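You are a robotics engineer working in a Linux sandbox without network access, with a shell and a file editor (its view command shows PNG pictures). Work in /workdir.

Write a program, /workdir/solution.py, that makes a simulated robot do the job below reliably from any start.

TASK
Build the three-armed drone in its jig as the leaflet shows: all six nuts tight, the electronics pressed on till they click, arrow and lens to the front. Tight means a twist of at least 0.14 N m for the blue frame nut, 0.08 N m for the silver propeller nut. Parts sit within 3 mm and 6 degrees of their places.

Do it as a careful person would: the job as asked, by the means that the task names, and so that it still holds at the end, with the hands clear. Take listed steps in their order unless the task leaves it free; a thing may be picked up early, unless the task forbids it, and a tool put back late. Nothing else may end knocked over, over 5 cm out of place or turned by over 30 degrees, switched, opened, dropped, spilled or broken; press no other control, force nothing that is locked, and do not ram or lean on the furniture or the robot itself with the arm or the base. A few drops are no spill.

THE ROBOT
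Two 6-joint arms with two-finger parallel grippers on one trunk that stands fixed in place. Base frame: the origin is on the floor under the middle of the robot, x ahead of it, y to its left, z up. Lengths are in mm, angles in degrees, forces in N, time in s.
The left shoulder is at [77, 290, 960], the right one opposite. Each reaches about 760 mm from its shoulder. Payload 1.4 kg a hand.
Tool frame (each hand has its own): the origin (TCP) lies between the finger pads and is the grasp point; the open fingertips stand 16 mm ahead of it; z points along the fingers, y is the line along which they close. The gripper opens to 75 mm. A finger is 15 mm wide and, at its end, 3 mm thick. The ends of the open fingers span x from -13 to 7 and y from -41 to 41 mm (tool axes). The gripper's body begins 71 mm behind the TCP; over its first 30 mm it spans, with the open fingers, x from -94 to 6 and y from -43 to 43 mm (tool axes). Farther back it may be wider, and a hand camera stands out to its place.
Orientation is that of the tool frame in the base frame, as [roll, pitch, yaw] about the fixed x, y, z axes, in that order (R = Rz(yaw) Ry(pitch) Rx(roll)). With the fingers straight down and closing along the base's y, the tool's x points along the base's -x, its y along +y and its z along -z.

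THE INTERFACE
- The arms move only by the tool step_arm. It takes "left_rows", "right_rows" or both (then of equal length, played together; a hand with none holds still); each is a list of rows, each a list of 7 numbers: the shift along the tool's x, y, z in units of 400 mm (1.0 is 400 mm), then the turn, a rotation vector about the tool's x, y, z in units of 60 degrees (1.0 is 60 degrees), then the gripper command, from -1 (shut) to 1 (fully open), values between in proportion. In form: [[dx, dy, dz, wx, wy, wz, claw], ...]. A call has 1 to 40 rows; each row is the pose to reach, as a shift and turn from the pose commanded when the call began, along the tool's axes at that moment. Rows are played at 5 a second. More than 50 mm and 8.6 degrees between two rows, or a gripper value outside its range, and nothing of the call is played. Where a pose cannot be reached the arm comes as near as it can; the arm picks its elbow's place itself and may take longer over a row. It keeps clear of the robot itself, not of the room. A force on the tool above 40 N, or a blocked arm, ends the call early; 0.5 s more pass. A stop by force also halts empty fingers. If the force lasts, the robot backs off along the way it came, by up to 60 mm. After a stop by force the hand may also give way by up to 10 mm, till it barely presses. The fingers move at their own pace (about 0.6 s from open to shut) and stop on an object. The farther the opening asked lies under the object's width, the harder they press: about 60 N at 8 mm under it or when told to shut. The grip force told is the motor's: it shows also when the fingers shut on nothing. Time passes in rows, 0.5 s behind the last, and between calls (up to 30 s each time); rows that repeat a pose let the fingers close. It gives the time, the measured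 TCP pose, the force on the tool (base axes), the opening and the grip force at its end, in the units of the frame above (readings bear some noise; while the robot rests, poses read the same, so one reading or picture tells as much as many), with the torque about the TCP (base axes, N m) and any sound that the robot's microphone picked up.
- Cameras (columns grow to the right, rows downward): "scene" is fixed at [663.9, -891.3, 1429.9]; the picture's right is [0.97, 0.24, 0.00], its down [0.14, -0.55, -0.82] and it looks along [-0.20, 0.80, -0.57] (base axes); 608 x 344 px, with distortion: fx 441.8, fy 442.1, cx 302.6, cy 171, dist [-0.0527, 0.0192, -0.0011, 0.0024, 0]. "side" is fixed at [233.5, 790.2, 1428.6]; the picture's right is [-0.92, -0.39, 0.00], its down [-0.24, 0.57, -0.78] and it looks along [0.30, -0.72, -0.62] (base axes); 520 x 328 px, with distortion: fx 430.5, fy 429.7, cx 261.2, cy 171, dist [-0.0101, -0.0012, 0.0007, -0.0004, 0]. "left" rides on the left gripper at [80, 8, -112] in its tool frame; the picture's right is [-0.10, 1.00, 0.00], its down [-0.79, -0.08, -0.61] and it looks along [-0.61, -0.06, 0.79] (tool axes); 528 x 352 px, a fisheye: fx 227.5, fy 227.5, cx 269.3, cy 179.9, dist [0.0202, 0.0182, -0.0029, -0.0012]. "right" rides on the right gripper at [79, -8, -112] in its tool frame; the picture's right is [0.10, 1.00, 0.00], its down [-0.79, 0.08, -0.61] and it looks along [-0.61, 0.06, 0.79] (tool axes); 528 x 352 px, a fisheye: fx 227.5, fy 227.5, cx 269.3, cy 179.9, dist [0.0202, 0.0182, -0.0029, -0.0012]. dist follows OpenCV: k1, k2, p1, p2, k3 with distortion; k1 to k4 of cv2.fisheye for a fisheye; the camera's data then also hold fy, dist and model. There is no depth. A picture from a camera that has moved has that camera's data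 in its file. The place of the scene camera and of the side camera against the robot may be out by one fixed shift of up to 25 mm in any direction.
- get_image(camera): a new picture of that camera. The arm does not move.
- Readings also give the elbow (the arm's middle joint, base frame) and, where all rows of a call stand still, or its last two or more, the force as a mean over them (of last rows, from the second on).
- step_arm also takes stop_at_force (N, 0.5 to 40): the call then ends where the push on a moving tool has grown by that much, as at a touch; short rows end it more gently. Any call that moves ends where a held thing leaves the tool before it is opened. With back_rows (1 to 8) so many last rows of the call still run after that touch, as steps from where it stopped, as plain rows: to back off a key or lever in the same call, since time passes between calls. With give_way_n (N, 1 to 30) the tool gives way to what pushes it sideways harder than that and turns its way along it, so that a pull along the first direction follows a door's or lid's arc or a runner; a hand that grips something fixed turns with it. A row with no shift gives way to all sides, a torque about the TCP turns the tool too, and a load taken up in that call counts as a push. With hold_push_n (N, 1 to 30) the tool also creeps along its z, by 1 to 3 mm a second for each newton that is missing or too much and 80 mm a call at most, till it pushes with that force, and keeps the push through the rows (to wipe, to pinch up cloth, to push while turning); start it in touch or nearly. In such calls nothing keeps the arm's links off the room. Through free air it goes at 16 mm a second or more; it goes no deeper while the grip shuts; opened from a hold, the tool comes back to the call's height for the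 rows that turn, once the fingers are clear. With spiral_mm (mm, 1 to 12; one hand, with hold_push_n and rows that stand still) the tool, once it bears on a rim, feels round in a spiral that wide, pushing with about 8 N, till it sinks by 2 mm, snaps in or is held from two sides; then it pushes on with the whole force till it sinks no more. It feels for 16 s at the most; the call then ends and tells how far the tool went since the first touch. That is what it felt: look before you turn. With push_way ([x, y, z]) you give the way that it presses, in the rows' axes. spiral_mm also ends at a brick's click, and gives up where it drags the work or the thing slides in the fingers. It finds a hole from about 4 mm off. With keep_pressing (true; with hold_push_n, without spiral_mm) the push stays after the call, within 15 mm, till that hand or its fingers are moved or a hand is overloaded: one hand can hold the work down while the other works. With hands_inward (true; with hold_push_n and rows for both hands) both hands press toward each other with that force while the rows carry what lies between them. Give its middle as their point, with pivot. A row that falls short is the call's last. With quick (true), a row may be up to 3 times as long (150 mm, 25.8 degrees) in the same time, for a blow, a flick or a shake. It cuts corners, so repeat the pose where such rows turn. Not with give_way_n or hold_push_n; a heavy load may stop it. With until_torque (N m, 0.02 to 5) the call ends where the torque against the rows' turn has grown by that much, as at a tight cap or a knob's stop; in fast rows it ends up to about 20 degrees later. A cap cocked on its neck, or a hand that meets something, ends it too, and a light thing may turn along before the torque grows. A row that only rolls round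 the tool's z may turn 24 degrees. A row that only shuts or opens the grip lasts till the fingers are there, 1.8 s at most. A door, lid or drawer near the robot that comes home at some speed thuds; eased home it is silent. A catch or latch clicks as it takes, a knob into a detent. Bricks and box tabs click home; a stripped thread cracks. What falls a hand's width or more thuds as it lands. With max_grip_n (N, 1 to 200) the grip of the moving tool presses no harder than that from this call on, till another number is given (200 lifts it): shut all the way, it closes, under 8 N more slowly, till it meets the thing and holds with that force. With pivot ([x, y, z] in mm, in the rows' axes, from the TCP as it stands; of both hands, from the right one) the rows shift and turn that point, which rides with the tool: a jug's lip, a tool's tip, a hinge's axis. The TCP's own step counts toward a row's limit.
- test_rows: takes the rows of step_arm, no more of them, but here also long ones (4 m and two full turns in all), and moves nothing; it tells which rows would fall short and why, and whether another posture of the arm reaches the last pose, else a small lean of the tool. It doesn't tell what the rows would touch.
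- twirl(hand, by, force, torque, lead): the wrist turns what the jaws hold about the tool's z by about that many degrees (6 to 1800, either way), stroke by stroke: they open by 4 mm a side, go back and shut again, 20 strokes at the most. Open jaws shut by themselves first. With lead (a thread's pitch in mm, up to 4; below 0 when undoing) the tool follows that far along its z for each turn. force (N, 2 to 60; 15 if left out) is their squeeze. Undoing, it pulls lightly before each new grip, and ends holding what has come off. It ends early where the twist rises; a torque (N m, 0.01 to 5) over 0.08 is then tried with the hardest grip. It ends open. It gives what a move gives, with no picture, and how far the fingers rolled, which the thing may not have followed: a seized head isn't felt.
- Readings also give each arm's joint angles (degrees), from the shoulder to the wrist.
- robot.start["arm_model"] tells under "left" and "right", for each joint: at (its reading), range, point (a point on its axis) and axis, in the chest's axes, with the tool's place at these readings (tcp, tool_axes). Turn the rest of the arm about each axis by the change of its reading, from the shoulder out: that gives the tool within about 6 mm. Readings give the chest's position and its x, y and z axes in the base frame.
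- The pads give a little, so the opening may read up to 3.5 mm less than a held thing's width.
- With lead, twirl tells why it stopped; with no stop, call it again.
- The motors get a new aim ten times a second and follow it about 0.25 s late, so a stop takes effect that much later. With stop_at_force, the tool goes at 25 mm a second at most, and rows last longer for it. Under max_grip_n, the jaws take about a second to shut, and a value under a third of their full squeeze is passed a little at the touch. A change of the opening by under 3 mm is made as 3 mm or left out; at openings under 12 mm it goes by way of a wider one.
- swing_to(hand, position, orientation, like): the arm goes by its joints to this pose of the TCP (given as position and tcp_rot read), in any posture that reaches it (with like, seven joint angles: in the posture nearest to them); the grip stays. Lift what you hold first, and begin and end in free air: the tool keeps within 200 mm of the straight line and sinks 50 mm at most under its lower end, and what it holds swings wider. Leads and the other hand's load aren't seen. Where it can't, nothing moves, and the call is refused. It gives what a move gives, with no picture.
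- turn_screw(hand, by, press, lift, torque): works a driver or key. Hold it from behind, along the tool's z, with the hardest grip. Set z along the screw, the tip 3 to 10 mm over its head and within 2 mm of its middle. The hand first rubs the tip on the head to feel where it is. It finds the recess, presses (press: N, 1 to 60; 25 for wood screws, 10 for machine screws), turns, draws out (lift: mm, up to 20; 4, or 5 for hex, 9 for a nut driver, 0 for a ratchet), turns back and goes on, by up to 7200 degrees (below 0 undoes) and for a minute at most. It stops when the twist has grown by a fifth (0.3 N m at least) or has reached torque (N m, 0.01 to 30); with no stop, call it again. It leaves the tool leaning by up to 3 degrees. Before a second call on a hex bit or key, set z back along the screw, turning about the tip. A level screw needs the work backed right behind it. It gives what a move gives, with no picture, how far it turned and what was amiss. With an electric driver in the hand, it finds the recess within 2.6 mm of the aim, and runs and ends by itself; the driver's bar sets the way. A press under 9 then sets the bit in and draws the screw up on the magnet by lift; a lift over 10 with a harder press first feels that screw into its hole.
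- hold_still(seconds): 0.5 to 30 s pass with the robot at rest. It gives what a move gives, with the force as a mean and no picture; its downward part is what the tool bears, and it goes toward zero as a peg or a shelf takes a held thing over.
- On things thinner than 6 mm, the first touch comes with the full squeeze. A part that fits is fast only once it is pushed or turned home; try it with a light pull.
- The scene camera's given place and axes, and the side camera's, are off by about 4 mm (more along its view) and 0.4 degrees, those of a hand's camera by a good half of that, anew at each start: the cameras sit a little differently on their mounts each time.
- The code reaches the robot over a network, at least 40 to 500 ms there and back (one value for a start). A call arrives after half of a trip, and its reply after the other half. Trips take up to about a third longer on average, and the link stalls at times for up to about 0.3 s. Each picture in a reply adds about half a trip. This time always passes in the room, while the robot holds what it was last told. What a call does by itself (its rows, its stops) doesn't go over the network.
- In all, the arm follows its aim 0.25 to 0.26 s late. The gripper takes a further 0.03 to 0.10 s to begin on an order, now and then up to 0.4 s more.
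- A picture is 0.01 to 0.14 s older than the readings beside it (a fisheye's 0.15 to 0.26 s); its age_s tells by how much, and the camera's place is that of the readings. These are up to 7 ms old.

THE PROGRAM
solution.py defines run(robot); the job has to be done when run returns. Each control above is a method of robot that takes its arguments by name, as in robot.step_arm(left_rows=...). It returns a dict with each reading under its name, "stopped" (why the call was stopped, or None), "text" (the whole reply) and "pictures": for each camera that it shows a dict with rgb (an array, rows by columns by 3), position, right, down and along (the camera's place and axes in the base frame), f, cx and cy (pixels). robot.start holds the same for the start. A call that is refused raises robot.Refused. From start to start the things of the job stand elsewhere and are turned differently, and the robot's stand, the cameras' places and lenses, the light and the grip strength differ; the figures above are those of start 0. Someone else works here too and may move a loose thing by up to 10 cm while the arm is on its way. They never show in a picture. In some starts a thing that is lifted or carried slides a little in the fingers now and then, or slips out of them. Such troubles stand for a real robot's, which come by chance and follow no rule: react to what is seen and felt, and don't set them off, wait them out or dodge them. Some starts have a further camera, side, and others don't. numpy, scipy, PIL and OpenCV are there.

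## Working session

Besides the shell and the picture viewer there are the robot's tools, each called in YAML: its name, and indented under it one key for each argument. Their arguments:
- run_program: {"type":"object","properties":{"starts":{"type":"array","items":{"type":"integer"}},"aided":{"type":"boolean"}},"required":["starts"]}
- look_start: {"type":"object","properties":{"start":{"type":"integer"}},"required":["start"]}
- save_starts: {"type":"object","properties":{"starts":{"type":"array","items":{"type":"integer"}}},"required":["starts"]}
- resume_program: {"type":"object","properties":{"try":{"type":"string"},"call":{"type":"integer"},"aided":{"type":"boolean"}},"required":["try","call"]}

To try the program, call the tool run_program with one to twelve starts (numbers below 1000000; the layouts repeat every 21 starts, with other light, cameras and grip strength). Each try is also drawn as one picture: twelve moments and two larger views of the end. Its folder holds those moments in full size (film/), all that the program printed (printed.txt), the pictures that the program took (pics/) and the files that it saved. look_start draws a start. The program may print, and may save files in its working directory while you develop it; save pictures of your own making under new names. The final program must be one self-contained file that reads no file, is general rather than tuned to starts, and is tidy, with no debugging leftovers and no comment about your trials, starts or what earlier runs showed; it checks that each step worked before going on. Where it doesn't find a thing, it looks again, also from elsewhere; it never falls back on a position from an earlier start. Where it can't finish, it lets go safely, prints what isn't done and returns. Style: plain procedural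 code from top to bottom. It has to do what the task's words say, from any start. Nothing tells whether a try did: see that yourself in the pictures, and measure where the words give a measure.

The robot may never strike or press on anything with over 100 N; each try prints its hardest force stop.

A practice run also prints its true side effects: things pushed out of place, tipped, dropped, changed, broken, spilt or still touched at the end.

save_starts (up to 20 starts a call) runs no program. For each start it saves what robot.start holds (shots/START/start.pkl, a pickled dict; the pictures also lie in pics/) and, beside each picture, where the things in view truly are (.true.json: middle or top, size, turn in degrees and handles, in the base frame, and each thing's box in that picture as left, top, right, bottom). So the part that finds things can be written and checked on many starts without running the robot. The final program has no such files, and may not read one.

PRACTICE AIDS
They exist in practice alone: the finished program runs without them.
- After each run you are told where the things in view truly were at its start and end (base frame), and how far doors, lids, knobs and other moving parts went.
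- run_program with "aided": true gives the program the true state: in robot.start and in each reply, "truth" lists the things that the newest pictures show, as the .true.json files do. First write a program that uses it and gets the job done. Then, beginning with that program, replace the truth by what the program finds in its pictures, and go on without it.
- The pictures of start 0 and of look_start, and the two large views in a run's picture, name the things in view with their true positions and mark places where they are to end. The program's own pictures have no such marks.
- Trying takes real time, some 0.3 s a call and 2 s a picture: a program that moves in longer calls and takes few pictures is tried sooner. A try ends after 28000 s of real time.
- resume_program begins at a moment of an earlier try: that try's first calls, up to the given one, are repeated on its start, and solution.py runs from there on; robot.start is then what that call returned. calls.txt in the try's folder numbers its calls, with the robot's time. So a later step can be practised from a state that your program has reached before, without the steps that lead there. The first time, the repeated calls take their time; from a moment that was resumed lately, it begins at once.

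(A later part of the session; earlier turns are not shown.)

```bash
cd /workdir && wc -l src/*.py dev/*.py | tail -70
```

```text
    57 src/a_base.py
    79 src/b_solids.py
   122 src/c_models.py
   238 src/d_vision.py
    71 src/e_kinematics.py
   248 src/f_motion.py
   168 src/g_finding.py
   434 src/h_planning.py
   399 src/i_handling.py
   130 src/j_survey.py
   260 src/k_build.py
    88 dev/ba.py
    22 dev/e1.py
    42 dev/e2.py
    45 dev/e3.py
    41 dev/fba.py
    19 dev/geo.py
    31 dev/kcal.py
    36 dev/kin.py
    18 dev/lay.py
    29 dev/layouts.py
   100 dev/ld.py
    10 dev/lg.py
    39 dev/lib0.py
    20 dev/lib1.py
    10 dev/lint.py
    62 dev/pm.py
    24 dev/pnp0.py
    17 dev/pv.py
    27 dev/sm.py
     4 dev/sub.py
    18 dev/view.py
    18 dev/x1.py
    18 dev/x10.py
    21 dev/x11.py
    20 dev/x12.py
    12 dev/x13.py
    16 dev/x14.py
    15 dev/x15.py
     5 dev/x16.py
    11 dev/x17.py
     2 dev/x18.py
    23 dev/x19.py
    39 dev/x2.py
     2 dev/x20.py
    25 dev/x21.py
    42 dev/x22.py
    22 dev/x23.py
    10 dev/x24.py
    22 dev/x25.py
    24 dev/x26.py
    21 dev/x27.py
    20 dev/x3.py
    14 dev/x4.py
    19 dev/x40.py
    41 dev/x41.py
    22 dev/x42.py
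    10 dev/x5.py
    18 dev/x6.py
    12 dev/x7.py
    16 dev/x8.py
    23 dev/x9.py
    81 dev/xlib.py
    86 dev/xlib2.py
  3638 total
```

```bash
cd /workdir && cat src/a_base.py src/f_motion.py
```

```text
import functools
import itertools

import cv2
import numpy as np
from scipy.linalg import block_diag
from scipy.spatial import KDTree
from scipy.spatial.transform import Rotation

# ---------------------------------------------------------------- poses (4 x 4 matrices; mm and degrees)

UP = np.array([0.0, 0.0, 1.0])


def pose(place=(0, 0, 0), turn=(0, 0, 0)):
    """A pose from a place and a rotation vector."""
    out = np.eye(4)
    out[:3, :3] = cv2.Rodrigues(np.radians(np.array(turn, float)))[0]
    out[:3, 3] = place
    return out


def inverse(a):
    out = np.eye(4)
    out[:3, :3] = a[:3, :3].T
    out[:3, 3] = -a[:3, :3].T @ a[:3, 3]
    return out


def carry(a, points):
    return np.asarray(points, float) @ a[:3, :3].T + a[:3, 3]


def turn_of(a):
    return Rotation.from_matrix(a[:3, :3]).as_rotvec(degrees=True)


def heading(a):
    return np.degrees(np.arctan2(a[1, 0] - a[0, 1], a[0, 0] + a[1, 1]))


def lean(a):
    return np.degrees(np.arccos(np.clip(a[2, 2], -1, 1)))


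def about(point, shift=(0, 0, 0), turn=(0, 0, 0)):
    """The motion that turns about a point and then shifts."""
    return pose(np.add(point, shift), turn) @ pose(-np.asarray(point, float))


def unit(v):
    return v / (np.linalg.norm(v, axis=-1, keepdims=True) + 1e-12)


def wrap(angle, period=360.0):
    return (angle + period / 2) % period - period / 2


# ---------------------------------------------------------------- moving and looking with a hand
# The readings differ from the true pose by six joint offsets, sag at three joints and a shift of the whole arm.
# One Kalman filter learns these for both arms, and the jig's x, y and heading, from pictures of the jig.

ERRORS = np.array([0, -0.35, 0.5, 0, 0, 0, 0.5, -0.4, 0.9, 0, 0, 1.5])
ERRORS_SPREAD = np.array([0.7, 0.5, 0.5, 2.2, 1.8, 2, 0.2, 0.2, 0.25, 15, 8, 4])
ERRORS_DRIFT = np.array([0.04, 0.04, 0.04, 0.08, 0.08, 0.08, 0.02, 0.02, 0.02, 0.15, 0.15, 0.15])
OWN = {"left": slice(3, 15), "right": slice(15, 27)}
PLAY = np.array([0.15, 0.12, 0.15, 0.25, 0.25, 0.3])
STIFFNESS = np.array([1400, 1400, 1400, 175, 175, 175])  # N mm per degree


class Setback(Exception):
    """A step did not work; the text tells why."""


def gap(a, b):
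    """Shift and turn from pose b to pose a."""
    return np.r_[a[:3, 3] - b[:3, 3], turn_of(a @ inverse(b))]


def raised(at, height):
    return pose([0, 0, height]) @ at


def take_readings(job, reply):
    heard = " ".join(line for line in reply.get("text", "").splitlines() if line.startswith("heard"))
    job["clicks"] += heard.count("snap") + heard.count("click") - heard.count("pop")
    for hand in HANDS:
        if hand + "_position" in reply:
            read = pose(reply[hand + "_position"])
            read[:3, :3] = Rotation.from_euler("xyz", reply[hand + "_tcp_rot"], degrees=True).as_matrix()
            job[hand].update(read=read, width=reply[hand + "_gripper_width"], force=np.array(reply[hand + "_ft_force"]),
                             torque=np.array(reply[hand + "_wrist_torque"]), joints=list(reply[hand + "_joint angles"]))


def joint_errors(q, errors):
    wrist = 0.5 * np.sin(np.radians(q[1] + q[2] + q[3]))
    elbow = 0.63 * np.sin(np.radians(q[1] + q[2] - BEND)) + wrist
    return errors[:6] + np.r_[0, errors[6:9] * [0.66 * np.sin(np.radians(q[1])) + elbow, elbow, 2 * wrist], 0, 0]


def true_pose(job, hand, read=None, model=None):
    read, errors = job[hand]["read"] if read is None else read, (job["model"] if model is None else model)[OWN[hand]]
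    q = joints_for(hand, read)[0]
    return pose(errors[9:]) @ tool_for(hand, q + joint_errors(q, errors)) @ inverse(tool_for(hand, q)) @ read


def wish(job, hand):
    """The true pose that the present command stands for."""
    return true_pose(job, hand, job[hand]["aim"])


def command_for(job, hand, at):
    """The command for a true pose; never quite at full stretch, where the arm strays from its readings."""
    errors = job["model"][OWN[hand]]
    at = pose(-errors[9:]) @ at
    q = read = joints_for(hand, pose(max(2.5 - joints_for(hand, at)[1], 0) * toward_shoulder(hand, at)) @ at)[0]
    for _ in range(2):
        read = q - joint_errors(read, errors)
    return tool_for(hand, read)


def line(a, b, step=40.0, turn=7.0):
    """Poses in a straight line from a (left out) to b."""
    way = gap(b, a)
    n = int(max(np.linalg.norm(way[:3]) / step, np.linalg.norm(way[3:]) / turn)) + 1
    return [about(a[:3, 3], way[:3] * k / n, way[3:] * k / n) @ a for k in range(1, n + 1)]


def move(job, hand, way, **options):
    """Plays a way of true tool poses as rows; a number in it sets the opening. Tells whether all rows were played."""
    arm = job[hand]
    aims, longest = [(arm["aim"], arm["opening"])], 3 if options.get("quick") else 1
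    for step in way:
        aim, opening = aims[-1]
        aims += [(at, opening) for at in line(aim, command_for(job, hand, step), 48 * longest, 8.3 * longest)
                 ] if np.ndim(step) else [(aim, step)]
    for first in range(1, len(aims), 40):
        steps = [(inverse(arm["aim"]) @ aim, opening) for aim, opening in aims[first:first + 40]]
        rows = [np.r_[at[:3, 3] / 400, turn_of(at) / 60, np.clip(opening / 37.5 - 1, -1, 1)].tolist() for at, opening in steps]
        reply = job["robot"].step_arm(**{hand + "_rows": rows}, **options)
        take_readings(job, reply)
        arm["aim"], arm["opening"] = aims[first + len(steps) - 1]
        short = bool(reply["stopped"]) or any("out of reach" in name for name in reply)
        if short:
            aim_at(job, hand, arm["read"])
        if reply["stopped"] and not aim_at(job, other(hand), job[other(hand)]["aim"]):
            job[other(hand)]["aim"] = job[other(hand)]["read"]
        if arm["held"] and arm["opening"] == 0 and ("left the tool" in reply["text"] or arm["width"] < 0.5 * arm["held"]["width"] - 1):
            part, arm["held"] = arm["held"], None
            forget(job, part, true_pose(job, hand)[:3, 3])
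            raise Setback(f"the {part['kind']} slipped out of the fingers")
        if short:
            return False
    return True


def aim_at(job, hand, at):
    """Sets a hand's command outright, since a stop leaves that of both hands unknown. Tells whether that was allowed."""
    job[hand]["aim"], turn = at, Rotation.from_matrix(at[:3, :3]).as_euler("xyz", degrees=True)
    try:
        take_readings(job, job["robot"].swing_to(hand=hand, position=at[:3, 3].tolist(), orientation=turn.tolist(), like=job[hand]["joints"]))
        return True
    except job["robot"].Refused:
        say("REFUSED", hand, __import__("sys").exc_info()[1])  #DBG
        return False


def forget(job, part, place):
    """Strikes a part from the list of known ones, and notes where to look for it first."""
    job["parts"] = [p for p in job["parts"] if p is not part]
    job["lost"].append(place)


def pushed(hand, at, point, force):
    """The pose to wish for so that a hand that is stopped at a pose pushes with a force (a vector) at a point."""
    q, tip = joints_for(hand, at)[0], pose(carry(inverse(at), point))
    return tool_for(hand, q + force @ np.degrees(rates_of(lambda q: tool_for(hand, q) @ tip, q)[:3]) / STIFFNESS)


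def slide_to(job, hand, at, step=40.0, rest=0, **options):
    return move(job, hand, line(wish(job, hand), at, step) + [at] * rest, **options)


def find_mount(job, hand, picture):
    """The camera's pose on its hand, corrected by where the picture shows the fingers."""
    view, fingers = balance(make_view(picture)), finger_shape(job[hand]["width"])
    view["at"] = inverse(job[hand]["read"]) @ view["at"]
    at, share = fit([view], fingers, slide(view, fingers, np.eye(4), 8), [2, 2, 3, 0.25, 0.25, 0.25], reaches=(4, 3, 2, 1.5),
                       pivot=view["at"][:3, 3], prior=np.eye(4), axes=view["at"][:3, :3])
    return inverse(at) @ view["at"] if share > 0.4 else view["at"]


def place_view(job, view, tool):
    arm = job[view["hand"]]
    view.update(tool=tool, at=tool @ arm["mount"], near=[(finger_shape(view["width"]), tool)])


def snap(job, hand, picture=None):
    """A picture of a hand's camera, placed by the readings."""
    if picture is None:
        reply = job["robot"].get_image(camera=hand)
        take_readings(job, reply)
        picture = reply["pictures"][hand]
    view = make_view(picture)
    view.update(hand=hand, read=job[hand]["read"], width=job[hand]["width"], seen=None)
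    place_view(job, view, true_pose(job, hand))
    return balance(view, job["jig"], bodies(job, near=view["tool"][:3, 3]) + carried(job, view))


def bodies(job, *left_out, near=None, radius=260):
    """Shapes and poses of the jig and of the parts that stand somewhere."""
    out = [(SHAPES[p["kind"]], p["at"]) for p in job["parts"] if p["state"] != "held"
           and not any(p is q for q in left_out) and (near is None or np.linalg.norm(p["at"][:3, 3] - near) < radius)]
    return out if job["jig"] is None else [(SHAPES["jig"], job["jig"])] + out


def carried(job, view):
    part = job[view["hand"]]["held"]
    return [(SHAPES[part["kind"]], view["tool"] @ part["grip"])] if part else []


def rates_of(function, x):
    base = function(x)
    return np.array([gap(function(x + 0.01 * d), base) / 0.01 for d in np.eye(len(x))]).T


def learn(job, mismatch, cov):
    """Updates the model so that a pair of poses that depend on it agrees, unless they are far too far apart."""
    rates = rates_of(lambda model: mismatch(model)[0], job["model"]) - rates_of(lambda model: mismatch(model)[1], job["model"])
    error, weight = gap(*mismatch(job["model"])), np.linalg.inv(rates @ job["doubt"] @ rates.T + cov)
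    if error @ weight @ error < 60:
        gain = job["doubt"] @ rates.T @ weight
        job.update(model=job["model"] - gain @ error, doubt=job["doubt"] - gain @ rates @ job["doubt"])
        LEARNT.update({hand: job["model"][OWN[hand]] for hand in HANDS})
    else: say("OUTLIER", error)  #DBG


def jig_pose(model):
    return pose([model[0], model[1], MAT_TOP + 1], [0, 0, model[2]])


def goal_of(seat):
    return seat["base"]["at"] @ pose(seat["place"], [0, 0, seat["yaw"]])


def offset(kind, at, goal):
    """Shift and turn from a part's pose to a goal; round parts and propellers may have any heading."""
    miss = gap(goal, at)
    if SYMMETRY.get(kind, 1) > 2 or kind == "propeller":
        miss[3:] = np.degrees(np.cross(at[:3, 2], goal[:3, 2]))
    return miss


def play_of(job, part):
    """The freedom of a part of the drone: its play on its seat, and not far from where it was seen last."""
    pivot, axes = part["at"][:3, 3], job["jig"][:3, :3]
    way, stay = freedom(pivot, part["play"], axes), freedom(pivot, [0.7, 0.7, 1, 1.5, 1.5, 1], axes)
    pull = way["stiff"] @ offset(part["kind"], part["at"], goal_of(part["seat"]))
    return dict(way, stiff=way["stiff"] + stay["stiff"], usual=np.linalg.solve(way["stiff"] + stay["stiff"], pull))


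def sight(job, views, wide=False):
    """Fits views and the drone's parts to the jig and to each other, and learns the arms' errors from that.

    Gives for each view the share of the jig's and the drone's edges that it shows where they should be.
    """
    drone, chains = [p for p in job["parts"] if p["state"] == "fitted"], {}
    for part in sorted(drone, key=lambda p: p["at"][2, 3]):
        chains[id(part)] = chains.get(id(part["seat"]["base"]), []) + [play_of(job, part)]
    things = [(SHAPES["jig"], job["jig"], [])] + [(SHAPES[p["kind"]], p["at"], chains[id(p)]) for p in drone]
    whole = merged([thing[:2] for thing in things])
    hidden = [(SHAPES[p["kind"]], p["at"]) for p in job["parts"] if p["state"] == "loose"] + carried(job, views[0])
    hidden, ways = hidden + views[0]["near"] * (len(views) > 1), []
    for view in views:
        way = freedom(view["tool"][:3, 3], [12, 12, 12, 5, 5, 5] if wide else [1.5, 1.5, 1.5, 0.7, 0.7, 0.7])
        turn = inverse(slide(view, whole, np.eye(4), *((36, hidden, (-5, -2.5, 0, 2.5, 5)) if wide else (8, hidden))))
        ways.append(dict(way, x=np.r_[carry(turn, way["pivot"]) - way["pivot"], turn_of(turn)]))
    shares, counts = adjust([(view, [way]) for view, way in zip(views, ways)], things, hidden,
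                            (8, 6, 4, 3, 2, 1.5) if wide else (5, 3, 2, 1.5), 0.2)
    share = np.sum(shares * counts, 1) / np.maximum(counts.sum(1), 100)
    say("    sight", share, counts.sum(1).round(), *[w["x"] for w in ways])  #DBG
    if share[0] > 0.45:
        for part in drone:
            part["at"] = motion(chains[id(part)]) @ part["at"]
        for view, way, good in zip(views, ways, share > 0.45):
            if good:
                place_view(job, view, motion([way]) @ view["tool"])
                anchor(job, view, way["cov"])
    return share


def anchor(job, view, cov):
    """Learns from the pose that a view was found to have against the jig."""
    hand, seen = view["hand"], inverse(job["jig"]) @ view["tool"]
    play = rates_of(lambda q: tool_for(hand, q), joints_for(hand, view["read"])[0]) * PLAY
    job["doubt"][OWN[hand], OWN[hand]] += np.diag(ERRORS_DRIFT ** 2)
    learn(job, lambda model: (jig_pose(model) @ seen, true_pose(job, hand, view["read"], model)),
          cov + play @ play.T + np.diag([0.2, 0.2, 0.2, 0.02, 0.02, 0.02]))
    view["seen"] = seen


def observe(job, hand):
    view = snap(job, hand)
    sight(job, [view])
    return view
```

```bash
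cd /workdir && cat src/h_planning.py
```

```text
# ---------------------------------------------------------------- room for the hand, ways and grasps

# Where a part may be pinched: point, width, headings of the hand in the part's axes, and a handicap.
# Rough pinches let the part turn in the fingers, and serve only to bring it nearer.
ANY, SQUARE, ALONG, ACROSS, ROUGH = range(0, 360, 15), (0, 90, 180, 270), (0, 180), (90, 270), 10
PINCHES = {
    "arm": [((18, 0, 6), 14, ALONG, 0), ((42, 0, 7), 14, ALONG, 1), ((-10, 0, 6), 14, ALONG, 4), ((60, 0, 6), 14, ALONG, 3),
            ((82, 0, 19), 23.5, ANY, ROUGH)],
    "plate": [((-42, 0, 4), 60, ALONG, 0), ((-30, 0, 4), 60, ALONG, 0), ((38, 0, 3), 60, ALONG, 3), ((-70, 0, 3), 60, ALONG, 5),
              ((62, 0, 3), 60, ALONG, 5), ((38, -19, 22), 4, ANY, ROUGH)],
    "frame nut": [((0, 0, 7), 17, ANY, 0)],
    "battery": [((0, 0, 12), 28, ACROSS, 0), ((0, 0, 12), 54, ALONG, 1), ((0, 14, 12), 28, ACROSS, 3), ((0, -14, 12), 28, ACROSS, 3),
                ((0, 0, 12), 44, (60, 75, 105, 120, 240, 255, 285, 300), ROUGH), ((0, 0, 12), 60, (15, 30, 150, 165, 195, 210, 330, 345), ROUGH),
                *[((0, y, 12), 36, [a + b for a in ACROSS for b in (-30, -15, 0, 15, 30)], ROUGH + 1) for y in (-19, 19)]],
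    "controller": [((0, 0, 10), 34, SQUARE, 0), ((0, 0, 10), 46, ANY, ROUGH),
                   *[((x, y, 10), 40, (a - 15, a, a + 15), ROUGH + 1) for x, y, a in ((-10, 0, 0), (0, -10, 90), (10, 0, 180), (0, 10, 270))]],
    "camera": [((0, 0, 13), 19, ALONG, 0), ((0, 0, 13), 26, ANY, ROUGH), ((-4.5, 0, 13), 27, ANY, ROUGH + 2)],
    "receiver": [((0, 0, 10), 18, ALONG, 0), ((0, 0, 10), 14, ACROSS, 0), ((0, 0, 10), 23, ANY, ROUGH)],
    "antenna": [((0, 0, 43), 14.6, ANY, 0), ((0, 0, 24), 3.6, ANY, 2)],
    "GPS": [((0, 0, 13), 25.4, ANY, 0)],
    "propeller": [((0, 0, 5.5), 15, ALONG, 0), ((0, 0, 5.5), 38, [a + b for a in ALONG for b in (-45, -30, -15, 15, 30, 45)], ROUGH),
                  *[((x, 0, 4), 42 - 0.6 * abs(x), [a + b for a in ALONG for b in (-15, 0, 15)], ROUGH + abs(x / 20) ** 3)
                    for x in (-30, 30, -37, 37, -43, 43, -47, 47)]],
    "propeller nut": [((0, 0, 7), 16.4, ANY, 0)],
}
# Balls that hold a hand (middle in the tool's axes, radius), and five along its arm.
BALLS = np.array([[0, 0, 0, 40], [-25, 0, -40, 55], [-44, 0, -85, 72], [-44, 0, -135, 60], [-44, 0, -175, 55], [25, 0, -120, 35],
                  [75, 0, -115, 35], *[[0, 0, 0, 55]] * 5])


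def skin(form, spacing=3.0):
    """Points on the edges and the upper faces of a shape."""
    if "skin" not in form:
        count = np.ceil(np.linalg.norm(form["b"] - form["a"], axis=1) / spacing).astype(int)
        points = [np.linspace(a, b, n + 1) for a, b, n in zip(form["a"], form["b"], count)]
        low, high = form["a"].min(0), form["a"].max(0)
        floor = np.mgrid[low[0]:high[0]:spacing, low[1]:high[1]:spacing, 0:1].reshape(3, -1).T
        rays = unit(floor - 1e5 * UP)
        far = cast([(form, np.eye(4))], 1e5 * UP, rays)[0]
        points = np.concatenate(points + [1e5 * UP + rays[far < np.inf] * far[far < np.inf, None]])
        form["skin"] = points[np.unique(np.round(points / 1.5), axis=0, return_index=True)[1]]
    return form["skin"]


def obstacles(job, *left_out):
    return np.concatenate([job["clutter"]] + [carry(at, skin(form)) for form, at in bodies(job, *left_out)])


@functools.lru_cache(maxsize=None)
def hand_solids(width, opening):
    """The half of the hand at positive y, with the room that a finger sweeps between a width and an opening."""
    a, b = width / 2, opening / 2
    waist = rect(-25, 7, a, b + 7.5)
    return [solid(waist, -11, 16, BLACK, rect(-4.5, 7, a, b + 3)), solid(rect(-78, 7, a + 2, b + 36), -71, -11, BLACK, waist),
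            solid(rect(-100, -45, -1, max(50, b + 42)), -64, -46, BLACK),
            solid(rect(-108, 10, -1, max(50, b + 42)), -100, -64, BLACK), solid(rect(-140, -10, -1, 40), -250, -100, BLACK),
            solid(rect(-15, 88, -1, 18), -130, -118, BLACK),
            solid(rect(-11, 11, -1, 26), -22, 2, BLACK, at=pose([80, 0, -112], [0, -37.6, 0]))]


def hand_hull(opening):
    hull = np.concatenate([np.linspace(s["v"][a], s["v"][b], 7) for s in hand_solids(0, opening) for a, b in s["edges"][:, :2]])
    return np.r_[hull, hull * [1, -1, 1]]


def room(tools, points, width, opening):
    """For each tool pose, how far the hand stays from the points and its body from the mat, and how high its tips are."""
    solids = hand_solids(width, opening)
    corners = np.concatenate([s["v"] for s in solids])
    corners = np.r_[corners, corners * [1, -1, 1]]
    heights = tools[:, 2, :3] @ corners.T + tools[:, 2, 3:] - MAT_TOP
    out = np.minimum(heights[:, corners[:, 2] < -40].min(1) / 2 - 1, 15)
    for k, tool in enumerate(tools):
        x, y, z = local = tool[:3, :3].T @ points.T - (tool[:3, 3] @ tool[:3, :3])[:, None]
        local[1] = np.abs(y)
        local = local[:, (z < 23) & (y < opening / 2 + 22 - 0.5 * z) & (np.abs(x) < np.minimum(30 - 1.8 * z, 155))]
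        for s in solids:
            out[k] = (s["normals"] @ local - s["offsets"][:, None]).max(0).min(initial=out[k])
    return out, heights.min(1)


def pinch_at(point, yaw, pitch, depth=4):
    """The tool pose whose fingertips reach past a point by a depth."""
    return tool_at(point, yaw, pitch) @ pose([-1.2 - 3 * np.sin(np.radians(pitch)), 0, depth - 16])


def tipped_pinches(kind):
    """The pinches of the upright part that close level after it has tipped, and rough ones about its middle."""
    form, found = SHAPES[kind], []
    for point, width, yaws, handicap in PINCHES[upright(kind)]:
        lines = [(form["rest"] @ tool_at(point, yaw))[:3, 1] for yaw in yaws]
        found.append((carry(form["rest"], point), width, [round(np.degrees(np.arctan2(-x, y))) for x, y, z in lines if abs(z) < 0.12], handicap))
    for yaw in ANY:
        along, across, height = carry(pose(turn=-yaw * UP), skin(form)).T
        near = np.abs(along) < 10
        middle = carry(pose(turn=yaw * UP), [0, (across[near].min() + across[near].max()) / 2, 0.55 * height[near].max()])
        found += [(middle, np.ptp(across[near]), [yaw], ROUGH + 1)] * bool(np.ptp(across[near]) < 45)
    return found


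def grasps(kind):
    """All ways to hold a part: the tool's pose in the part's axes, the width, a merit, and a number shared by alike ones."""
    form = SHAPES[kind]
    if "grasps" not in form:
        found, groups, period = [], {}, 360 // SYMMETRY.get(kind, 1)
        for k, (point, width, yaws, handicap) in enumerate(PINCHES[kind] if kind in KIT else tipped_pinches(kind)):
            for yaw in yaws:
                pinch = (*carry(pose(turn=-yaw * UP), point).round(1), yaw % period, handicap)
                for pitch in (*range(-50, 30, 10), *range(28, 47, 3), *range(48, 57, 2)):
                    for depth in (2.5, 4, 5.5, 7.5):
                        found.append(dict(tool=pinch_at(point, yaw, pitch, depth), width=width, rough=handicap >= ROUGH, name=(k, yaw, pitch, depth),
                                          merit=depth - 1.5 - handicap - 0.12 * abs(pitch - 5), blade=np.sign(point[0]) * (kind == "propeller"),
                                          way=(pinch, pitch), group=groups.setdefault((pinch, pitch, depth), len(groups))))
        form.update(grasps=found, fits={}, **{key: np.array([g[key] for g in found]) for key in ("tool", "merit", "rough", "blade", "group")})
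    return form["grasps"]


def tool_on(at, grasp):
    """The tool's pose for a grasp, or for all of a shape's. A blade is pinched with the tips on the ground, however it leans."""
    if not np.any(grasp["blade"]):
        return at @ grasp["tool"]
    return np.where(np.not_equal(grasp["blade"], 0)[..., None, None], pose([*at[:2, 3], MAT_TOP], heading(at) * UP), at) @ grasp["tool"]


def rolled_back(grasp):
    """A pinched blade stands up on edge. This turns the hand so that the propeller falls the right way up when let go."""
    return about(4 * UP, 3 * abs(grasp["blade"]) * UP, np.array([-27, -6, 0]) * grasp["blade"])


def spare_rating(spare, least):
    return np.where(spare > least, 4 * np.log(np.clip(spare, 1, 30) / 30), -np.inf)


def reach_rating(hand, tools, hover, least):
    """From 0 down, how near to the arm's limits tool poses are; -inf where they are beyond them or lie too flat."""
    usable = (np.abs(tools[..., 2, 1]) < 0.3) & (tools[..., 2, 2] < -0.5)
    return spare_rating(usable * np.minimum(ease(hand, tools), ease(hand, raised(tools, hover))), least)


def room_rating(kind, grasp, at, points, extra):
    """From 0 down, how much room a grasp of a part at a pose has, with the fingers extra mm wider; -inf with none."""
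    form, width, tool = SHAPES[kind], grasp["width"], tool_on(at, grasp)
    if grasp["group"] not in form["fits"]:
        form["fits"][grasp["group"]] = room(raised(grasp["tool"], 1000)[None], skin(form) + 1000 * UP, width + 3, width + 3)[0][0] > 0.4
    if not form["fits"][grasp["group"]]:
        return -np.inf
    free, low = room(np.array([tool, raised(tool, 12)]), points, width, min(width + extra, 75))
    if free.min() < 0.3 or low[0] < min(carry(at, form["a"])[:, 2].min() - MAT_TOP, 0) - 0.5:
        return -np.inf
    over = points[points[:, 2] > tool[2, 3]]
    free = min(*free, *room(np.array([raised(tool, height) for height in (24, 36, 48)]), over, width, min(width + extra, 75))[0] - 1.5, 6)
    return 6 * np.log((free + 0.6) / 6.6) if free >= 0.3 else -np.inf


def best_carry(hand, kind, start, goal, points, exact=True, floor=-60.0):
    """The best alike grasps to take a part at one pose and to put it at another: (rating, taking, putting) or None."""
    every, form, best = grasps(kind), SHAPES[kind], None
    reach = [reach_rating(hand, tool_on(start, form), 0, 3), reach_rating(hand, tool_on(goal, form), 25, 8 if exact else 3)]
    hopes = np.full((3, form["group"].max() + 1), -np.inf)
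    for row, values in zip(hopes, (*reach, np.where(form["rough"] & exact, -np.inf, form["merit"]))):
        np.maximum.at(row, form["group"], values)
    for group in np.argsort(-hopes.sum(0)):
        if hopes[:, group].sum() <= floor:
            break
        rating, chosen = hopes[:, group].sum(), []
        for side, (at, extra) in enumerate(((start, 12), (goal, 7))):
            top, members = (floor - rating + hopes[side, group], None), np.flatnonzero(form["group"] == group)
            for k in members[np.argsort(-reach[side][members], kind="stable")]:
                if reach[side][k] > top[0]:
                    value = reach[side][k] + room_rating(kind, every[k], at, points, extra)
                    top = (value, every[k]) if value > top[0] else top
            if top[1] is None:
                break
            rating += top[0] - hopes[side, group]
            chosen.append(top[1])
        if len(chosen) == 2:
            floor, best = rating, (rating, *chosen)
    return best


def best_way(kind, start, goals, points, exact=True, floor=-60.0):
    """The best carry by either hand to one of some goals: (rating, taking, putting, hand, goal) or None."""
    best = None
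    for hand in HANDS:
        for goal in goals:
            found = best_carry(hand, kind, start, goal, points, exact, floor)
            floor, best = (found[0], (*found, hand, goal)) if found else (floor, best)
    return best


def promise(kind, at, points, exact, stages):
    """For poses on the mat (places x headings), how well a hand could carry a part between them and a given pose."""
    every, form, best = grasps(kind), SHAPES[kind], np.full(stages.shape[:2], -np.inf)
    for hand in HANDS:
        hopes = reach_rating(hand, tool_on(at, form), 25 * exact, 8 if exact else 3) + np.where(form["rough"] & exact, -np.inf, form["merit"])
        tried = set()
        for k in np.argsort(-hopes)[:np.isfinite(hopes).sum()]:
            if len(tried) < 6 and every[k]["way"] not in tried:
                rating = hopes[k] + room_rating(kind, every[k], at, points, 7 if exact else 12)
                if rating > -np.inf:
                    tried.add(every[k]["way"])
                    best = np.maximum(best, rating + reach_rating(hand, stages @ every[k]["tool"], 0, 10))
    turns = SYMMETRY.get(kind, 1)
    return np.tile(best.reshape(len(best), turns, -1).max(1), turns)


def goals_of(seat):
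    """The poses in which a part may be brought to rest on a seat."""
    return [raised(goal_of(dict(seat, yaw=yaw)), seat["rest"]) for yaw in (range(0, 180, 15) if seat["kind"] == "propeller" else [seat["yaw"]])]


def by_then(job, seat=None):
    """The job as it will stand when a seat's turn has come, or at the end."""
    before = list(itertools.takewhile(lambda s: s is not seat, job["seats"][len(job["built"]) - 1:]))
    gone = {s["kind"] for s in before} - {seat and seat["kind"]}
    return dict(job, parts=[p for p in job["parts"] if p["state"] != "loose" or upright(p["kind"]) not in gone], clutter=np.concatenate(
        [job["clutter"]] + [carry(goal, skin(SHAPES[s["kind"]])) for s in before for goal in goals_of(s)[::2]]))


def access(job, part, *left_out):
    """How well a part can be picked up as it lies; -inf if not at all."""
    return (best_way(part["kind"], part["at"], [part["at"]], obstacles(job, part, *left_out), False) or [-np.inf])[0]


def stages_for(job, part, rest=np.eye(4)):
    """Poses of a part on the mat (places x headings), and for each 0 if it is free now and later, else -inf."""
    body, heights = carry(rest, skin(SHAPES[part["kind"]])[::2]) * [1, 1, 0], np.maximum(height_map(job, part), height_map(by_then(job), part))
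    places = carry(job["jig"], level_grid(MAT_HALF - 15)[::10, ::10].reshape(-1, 3) + [*MAT_MIDDLE, -1])
    turns = np.array([pose(turn=[0, 0, heading(job["jig"]) + yaw]) @ pose(-body.mean(0)) for yaw in range(0, 360, 15)])
    free = np.zeros((len(places), len(turns)))
    for k, turn in enumerate(turns):
        spots = places[:, None] + carry(turn, body)
        on_mat = (np.abs(carry(inverse(job["jig"]), spots)[..., :2] - MAT_MIDDLE) < MAT_HALF - 2 + 10 * (part["kind"] == "plate")).all((1, 2))
        free[:, k] = np.where(on_mat & (heights[map_cells(spots)].max(1) <= MAT_TOP), 0, -np.inf)
    return np.array([pose(place) for place in places])[:, None] @ turns @ rest, free


def best_stage(job, part, seat):
    """The carry to a free place on the mat from where a part best goes on to a seat, and the rating of going on."""
    kind, now, then = part["kind"], obstacles(job, part), obstacles(by_then(job, seat), part)
    goals, (stages, free) = goals_of(seat)[::2] * (kind in KIT), stages_for(job, part)
    places, far = stages[..., :3, 3].mean(1), np.maximum(reach_to(stages[..., 3]) - 450, 0) / 25
    handy = -45 - np.linalg.norm(stages[..., :2, 3] - [380, 0], axis=-1) / 20
    onward = np.max([handy] + [promise(kind, goal, then, True, stages) for goal in goals], 0)
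    hopes = free + promise(kind, part["at"], now, False, stages) + onward - far
    hopes -= np.linalg.norm(stages[..., :3, 3] - goal_of(seat)[:3, 3], axis=-1) / 150
    best = (-np.inf, None, None)
    for _ in range(10):
        cell = np.unravel_index(hopes.argmax(), hopes.shape)
        first = best_way(kind, part["at"], [stages[cell]], now, False) if hopes[cell] > -np.inf else None
        put = first and stages[cell] @ rolled_back(first[2]) @ first[2]["tool"]
        if first and ease(first[3], put) > 3 and room(put[None], now, first[2]["width"], first[2]["width"])[0][0] > 0.2:
            second = (best_way(kind, stages[cell], goals, then) or [handy[cell]])[0]
            worth = first[0] / 2 + second - far[cell]
            best = (worth, first, second) if worth > best[0] else best
        hopes[np.linalg.norm(places - places[cell[0]], axis=1) < 45] -= 3
    return best[1:]


def best_righting(job, part):
    """The best carry that sets a tipped part up on a roomy place near the robot, or None."""
    stages, free = stages_for(job, part, SHAPES[part["kind"]]["righted"])
    places, points, best = stages[..., :3, 3].mean(1), obstacles(job, part), None
    hopes = np.minimum(KDTree(points[:, :2]).query(places[:, :2])[0], 70) - np.abs(reach_to(places) - 360) / 4 + free.max(1)
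    for _ in range(4):
        k = hopes.argmax()
        best = best_way(part["kind"], part["at"], stages[k, free[k] == 0][::2], points, False, best[0] if best else -45) or best
        hopes[np.linalg.norm(places - places[k], axis=1) < 70] = -np.inf
    return best


def ground_under(job, place):
    return MAT_TOP if (np.abs(carry(inverse(job["jig"]), place)[:2] - MAT_MIDDLE) < MAT_HALF).all() else MAT_TOP - 2


def combings(hand, part):
    """Ways for a fingertip that turn a propeller end-on to a hand or draw another part nearer, with the part's pose after them."""
    middle, inward = part["at"][:3, 3], toward_shoulder(hand, part["at"])
    if part["kind"] != "propeller":
        behind = np.max((middle - carry(part["at"], skin(SHAPES[part["kind"]]))) @ inward) + 10
        return [(middle + np.arange(-behind, 40, 4)[:, None] * inward, pose(35 * inward) @ part["at"], 0)]
    skew = wrap(heading(part["at"]) - bearing(hand, middle), 180)
    return [(np.array([middle + carry(pose(turn=angle * UP), side * far * inward) for angle in np.linspace(
        skew + np.sign(skew) * (lead + 6), np.sign(skew) * lead, 12)]), about(middle, turn=-skew * UP) @ part["at"], far / 10 - side)
        for side in (1, -1) for far, lead in ((32, 24), (44, 14)) if abs(skew) > 15]


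def best_comb(job, part, least):
    """The hand and the tool poses that comb a part best with shut fingers, which reach farthest with the camera aside."""
    points, heights, best = obstacles(job, part), height_map(job, part), (-np.inf, None, None)
    for hand in HANDS:
        for spots, after, handicap in combings(hand, part):
            then = access(job, dict(part, at=after), part)
            if then < least:
                continue
            handicap += min(-then, 60) / 2 + 10 * (heights[map_cells(carry(after, skin(SHAPES[part["kind"]])))].max() > MAT_TOP + 1)
            for roll, pitch in itertools.product((90, -90), range(21, 60, 3)):
                tip = tool_at(2.5 * UP, bearing(hand, spots[0]), pitch) @ pose(turn=roll * UP) @ pose([-1, 0, -15])
                tools = np.array([pose([*spot[:2], ground_under(job, spot)]) @ tip for spot in spots])
                rating = spare_rating(ease(hand, tools).min(), 3) - handicap - pitch / 10
                if rating > best[0] and room(tools[::3], points, 0, 0)[0].min() > 1:
                    best = (rating, hand, tools)
    return best[1:]


def height_map(job, *left_out):
    """The greatest height within about 14 mm of each place of a 4 mm grid."""
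    heights, points = np.full((300, 400), MAT_TOP, np.float32), obstacles(job, *left_out)
    np.maximum.at(heights, map_cells(points), points[:, 2])
    heights, (front, sides) = cv2.dilate(heights, cv2.getStructuringElement(cv2.MORPH_ELLIPSE, (9, 9))), map_cells(BOARD * [[1, -1, 1], [1, 1, 1]])
    heights[:front[0], sides[0]:sides[1]] = BOARD[2]
    return heights


def map_cells(points):
    return tuple(np.clip((points[..., k] + shift) / 4, 0, last).astype(int) for k, shift, last in ((0, 100, 299), (1, 800, 399)))


def above(hand, at, height):
    """A pose raised, and drawn in or tilted where it would else come nearer to the arm's limits."""
    inward, across = toward_shoulder(hand, at), np.cross(UP, toward_shoulder(hand, at))
    changes = np.mgrid[0:150:2, -30:31:2].reshape(2, -1).T
    ways = np.tile(np.eye(4), (len(changes), 1, 1))
    ways[:, :3, :3] = Rotation.from_rotvec(changes[:, 1:] * across, degrees=True).as_matrix() @ at[:3, :3]
    ways[:, :3, 3] = at[:3, 3] + height * UP + changes[:, :1] * inward
    lack = np.maximum(min(ease(hand, at), 8) - 0.1 - ease(hand, ways), 0)
    return ways[np.argmin(100 * lack + np.abs(changes) @ [1, 3])]


def route(job, hand, goal, opening=0):
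    """A way up, over everything that is known, past the other arm and down to a pose: the rise and the rest, or None."""
    start, part, heights = wish(job, hand), job[hand]["held"], height_map(job)
    hull, beside = hand_hull(round(max(job[hand]["width"], opening))), true_pose(job, other(hand))[None]
    hull = np.r_[hull, carry(part["grip"], skin(SHAPES[part["kind"]])[::3])] if part else hull
    least = min(15, apart(hand, np.array([start, goal]), beside).min() - 3)
    for inward in (0, 80, 160):
        for level in np.arange(min(start[2, 3], goal[2, 3]), 1000, 10):
            ends = [above(hand, at, max(level - at[2, 3], 0)) for at in (start, goal)]
            drawn = [pose(inward * toward_shoulder(hand, at)) @ at for at in ends if inward]
            stops = [ends[0], *[at for at in drawn if ease(hand, at) > 5], ends[1]]
            way = [at for a, b in zip(stops, stops[1:]) for at in arc(hand, a, b)]
            points = np.array([carry(at, hull) for at in [ends[0]] + way])
            if (points[..., 2] - heights[map_cells(points)]).min() > 10:
                break
        rise = line(start, ends[0], 12) + [ends[0]] if np.linalg.norm(gap(start, ends[0])[:3]) > 3 else []
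        way += [ends[1]] + line(ends[1], goal, 12) if np.linalg.norm(gap(goal, ends[1])[:3]) > 3 else []
        if apart(hand, np.array(rise + way), beside).min() > least:
            return rise, way + [goal]
    return None


def arc(hand, start, goal):
    """Poses from one (left out) to another, with each joint turning evenly."""
    a, b, way = joints_for(hand, start)[0], joints_for(hand, goal)[0], gap(start, goal)
    count = int(max(np.linalg.norm(way[:3]) / 28, np.linalg.norm(way[3:]) / 6, np.abs(b - a).max() / 6)) + 2
    return [tool_for(hand, q) for q in np.linspace(a, b, count)[1:]]


def travel(job, hand, goal, opening=None):
    """Takes a hand through free air to a pose, and sets its opening on the way."""
    way = route(job, hand, goal, opening or 0)
    if way is None:
        raise Setback("the other arm is in the way")
    move(job, hand, way[0] + ([] if opening is None else [opening]) + way[1])
    behind = np.linalg.norm(gap(job[hand]["read"], job[hand]["aim"])[:3])
    if behind > 30:
        raise Setback(f"the {hand} arm is held up")
    if behind > 9:
        say("ADRIFT", hand, gap(job[hand]["read"], job[hand]["aim"]))  #DBG
        aim_at(job, hand, job[hand]["aim"])
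        say("  then", gap(job[hand]["read"], job[hand]["aim"]))  #DBG


def home_of(hand):
    side = np.sign(SHOULDER[hand][1])
    return tool_at([290, 420 * side, 960], 25 * side, 15)


def park(job, hand):
    """Takes a hand out of the way, after the other one if that bars the way."""
    if np.linalg.norm(gap(home_of(hand), wish(job, hand))[:3]) > 30:
        if route(job, hand, home_of(hand)) is None:
            travel(job, other(hand), home_of(other(hand)))
        travel(job, hand, home_of(hand))


def limb(hand, tools):
    """Middles of the balls that hold a hand and its arm, for tool poses."""
    swing, lift, elbow = np.radians(joints_for(hand, tools)[0].T[:3, :, None])
    out = np.cos(swing) * [1, 0, 0] + np.sin(swing) * [0, 1, 0]
    upper, fore = (np.sin(a) * out + np.cos(a) * UP for a in (lift, lift + elbow - np.radians(BEND)))
    arm = [SHOULDER[hand] + 20 * out + a * UPPER * upper + b * FORE * fore for a, b in ((0.6, 0), (1, 0), (1, 0.33), (1, 0.67), (1, 1))]
    return np.concatenate([tools[:, None, :3, 3] + BALLS[:-5, :3] @ tools[:, :3, :3].swapaxes(1, 2), np.stack(arm, 1)], 1)


def apart(hand, tools, beside):
    """How far an arm stays, at each of some tool poses, from the other one at all of its poses beside."""
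    far = np.linalg.norm(limb(hand, tools)[:, None, :, None] - limb(other(hand), beside)[None, :, None], axis=-1)
    return (far - BALLS[:, 3] - BALLS[:, 3:]).min((1, 2, 3))


def best_watch(job, hand, part, tool):
    """The pose from which the other hand's camera best tells how far a part lies from the camera of a hand at a pose."""
    form, at, watcher = SHAPES[part["kind"]], tool @ part["grip"], other(hand)
    point, mount, fingers = at[:3, 3] + 5 * UP, job[watcher]["mount"], finger_shape(75)
    view, turns, sights = dict(job[watcher]["lens"], at=mount), [], []
    for slant, turn, pitch in itertools.product((38, 50, 62), range(-80, 81, 20), range(0, 50, 10)):
        lined, ray = tool_at([0, 0, 0], turn, pitch), tool_at([0, 0, 0], 0, slant)[:3, 2]
        rays = (ray + np.r_[0.2 * np.eye(3), -0.2 * np.eye(3)]) @ lined[:3, :3]
        if in_picture(view, project(view, mount[:3, 3] + 100 * rays), 8).all() and (cast([(fingers, np.eye(4))], mount[:3, 3], rays)[1] < 0).all():
            turns.append(lined @ pose(-mount[:3, 3])), sights.append(ray)
    tools = np.array([pose(point, [0, 0, yaw]) @ pose(-far * ray) @ lined for far in (190, 230, 280, 340)
                      for yaw in range(0, 360, 12) for lined, ray in zip(turns, sights)])
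    tools = tools[(ease(watcher, tools) > 12) & (tools[:, 2, 3] > MAT_TOP + 30)]
    beside = np.array([tool, above(hand, tool, 60)])
    swept = np.concatenate([carry(over @ part["grip"], skin(form)[::25]) for over in beside])
    free = np.minimum(apart(watcher, tools, beside), np.min(
        np.linalg.norm(limb(watcher, tools)[:, :3, None] - swept, axis=-1) - BALLS[:3, 3:], (1, 2)))
    tools, rated = tools[np.argsort(-free)[:np.sum(free > 20)]], []
    heights, hull, tried = height_map(job), hand_hull(75), set()
    others, ray = bodies(job, near=point), unit(point - (tool @ job[hand]["mount"])[:3, 3])
    for watch, spare in zip(tools, -np.sort(-free)):
        eye, points = tuple(carry(watch, mount[:3, 3]).round()), carry(watch, hull)
        if eye not in tried and (points[:, 2] - heights[map_cells(points)]).min() > 15:
            tried.add(eye)
            view.update(at=watch @ mount, near=[(finger_shape(part["width"]), tool @ pose([x, 0, 2])) for x in (-2, 2)])
            edges = outline(view, form, at, others, most=120)
            points = carry(at, edges["local"])
            rates = edge_rates(view, points, edges["normal"]) @ ray * np.exp(-0.5 * (np.linalg.norm(points - point, axis=1) / 60) ** 2)
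            worth = np.sum(edges["trust"] * np.tanh(np.linalg.norm(edges["step"], axis=1) / 40) * np.abs(rates) ** 1.3)
            rated.append((worth * min(1, 0.6 + spare / 120), watch))
    rated.sort(key=lambda entry: -entry[0])
    return next((watch for worth, watch in rated[:20] if route(job, watcher, watch, 75)), None)
```

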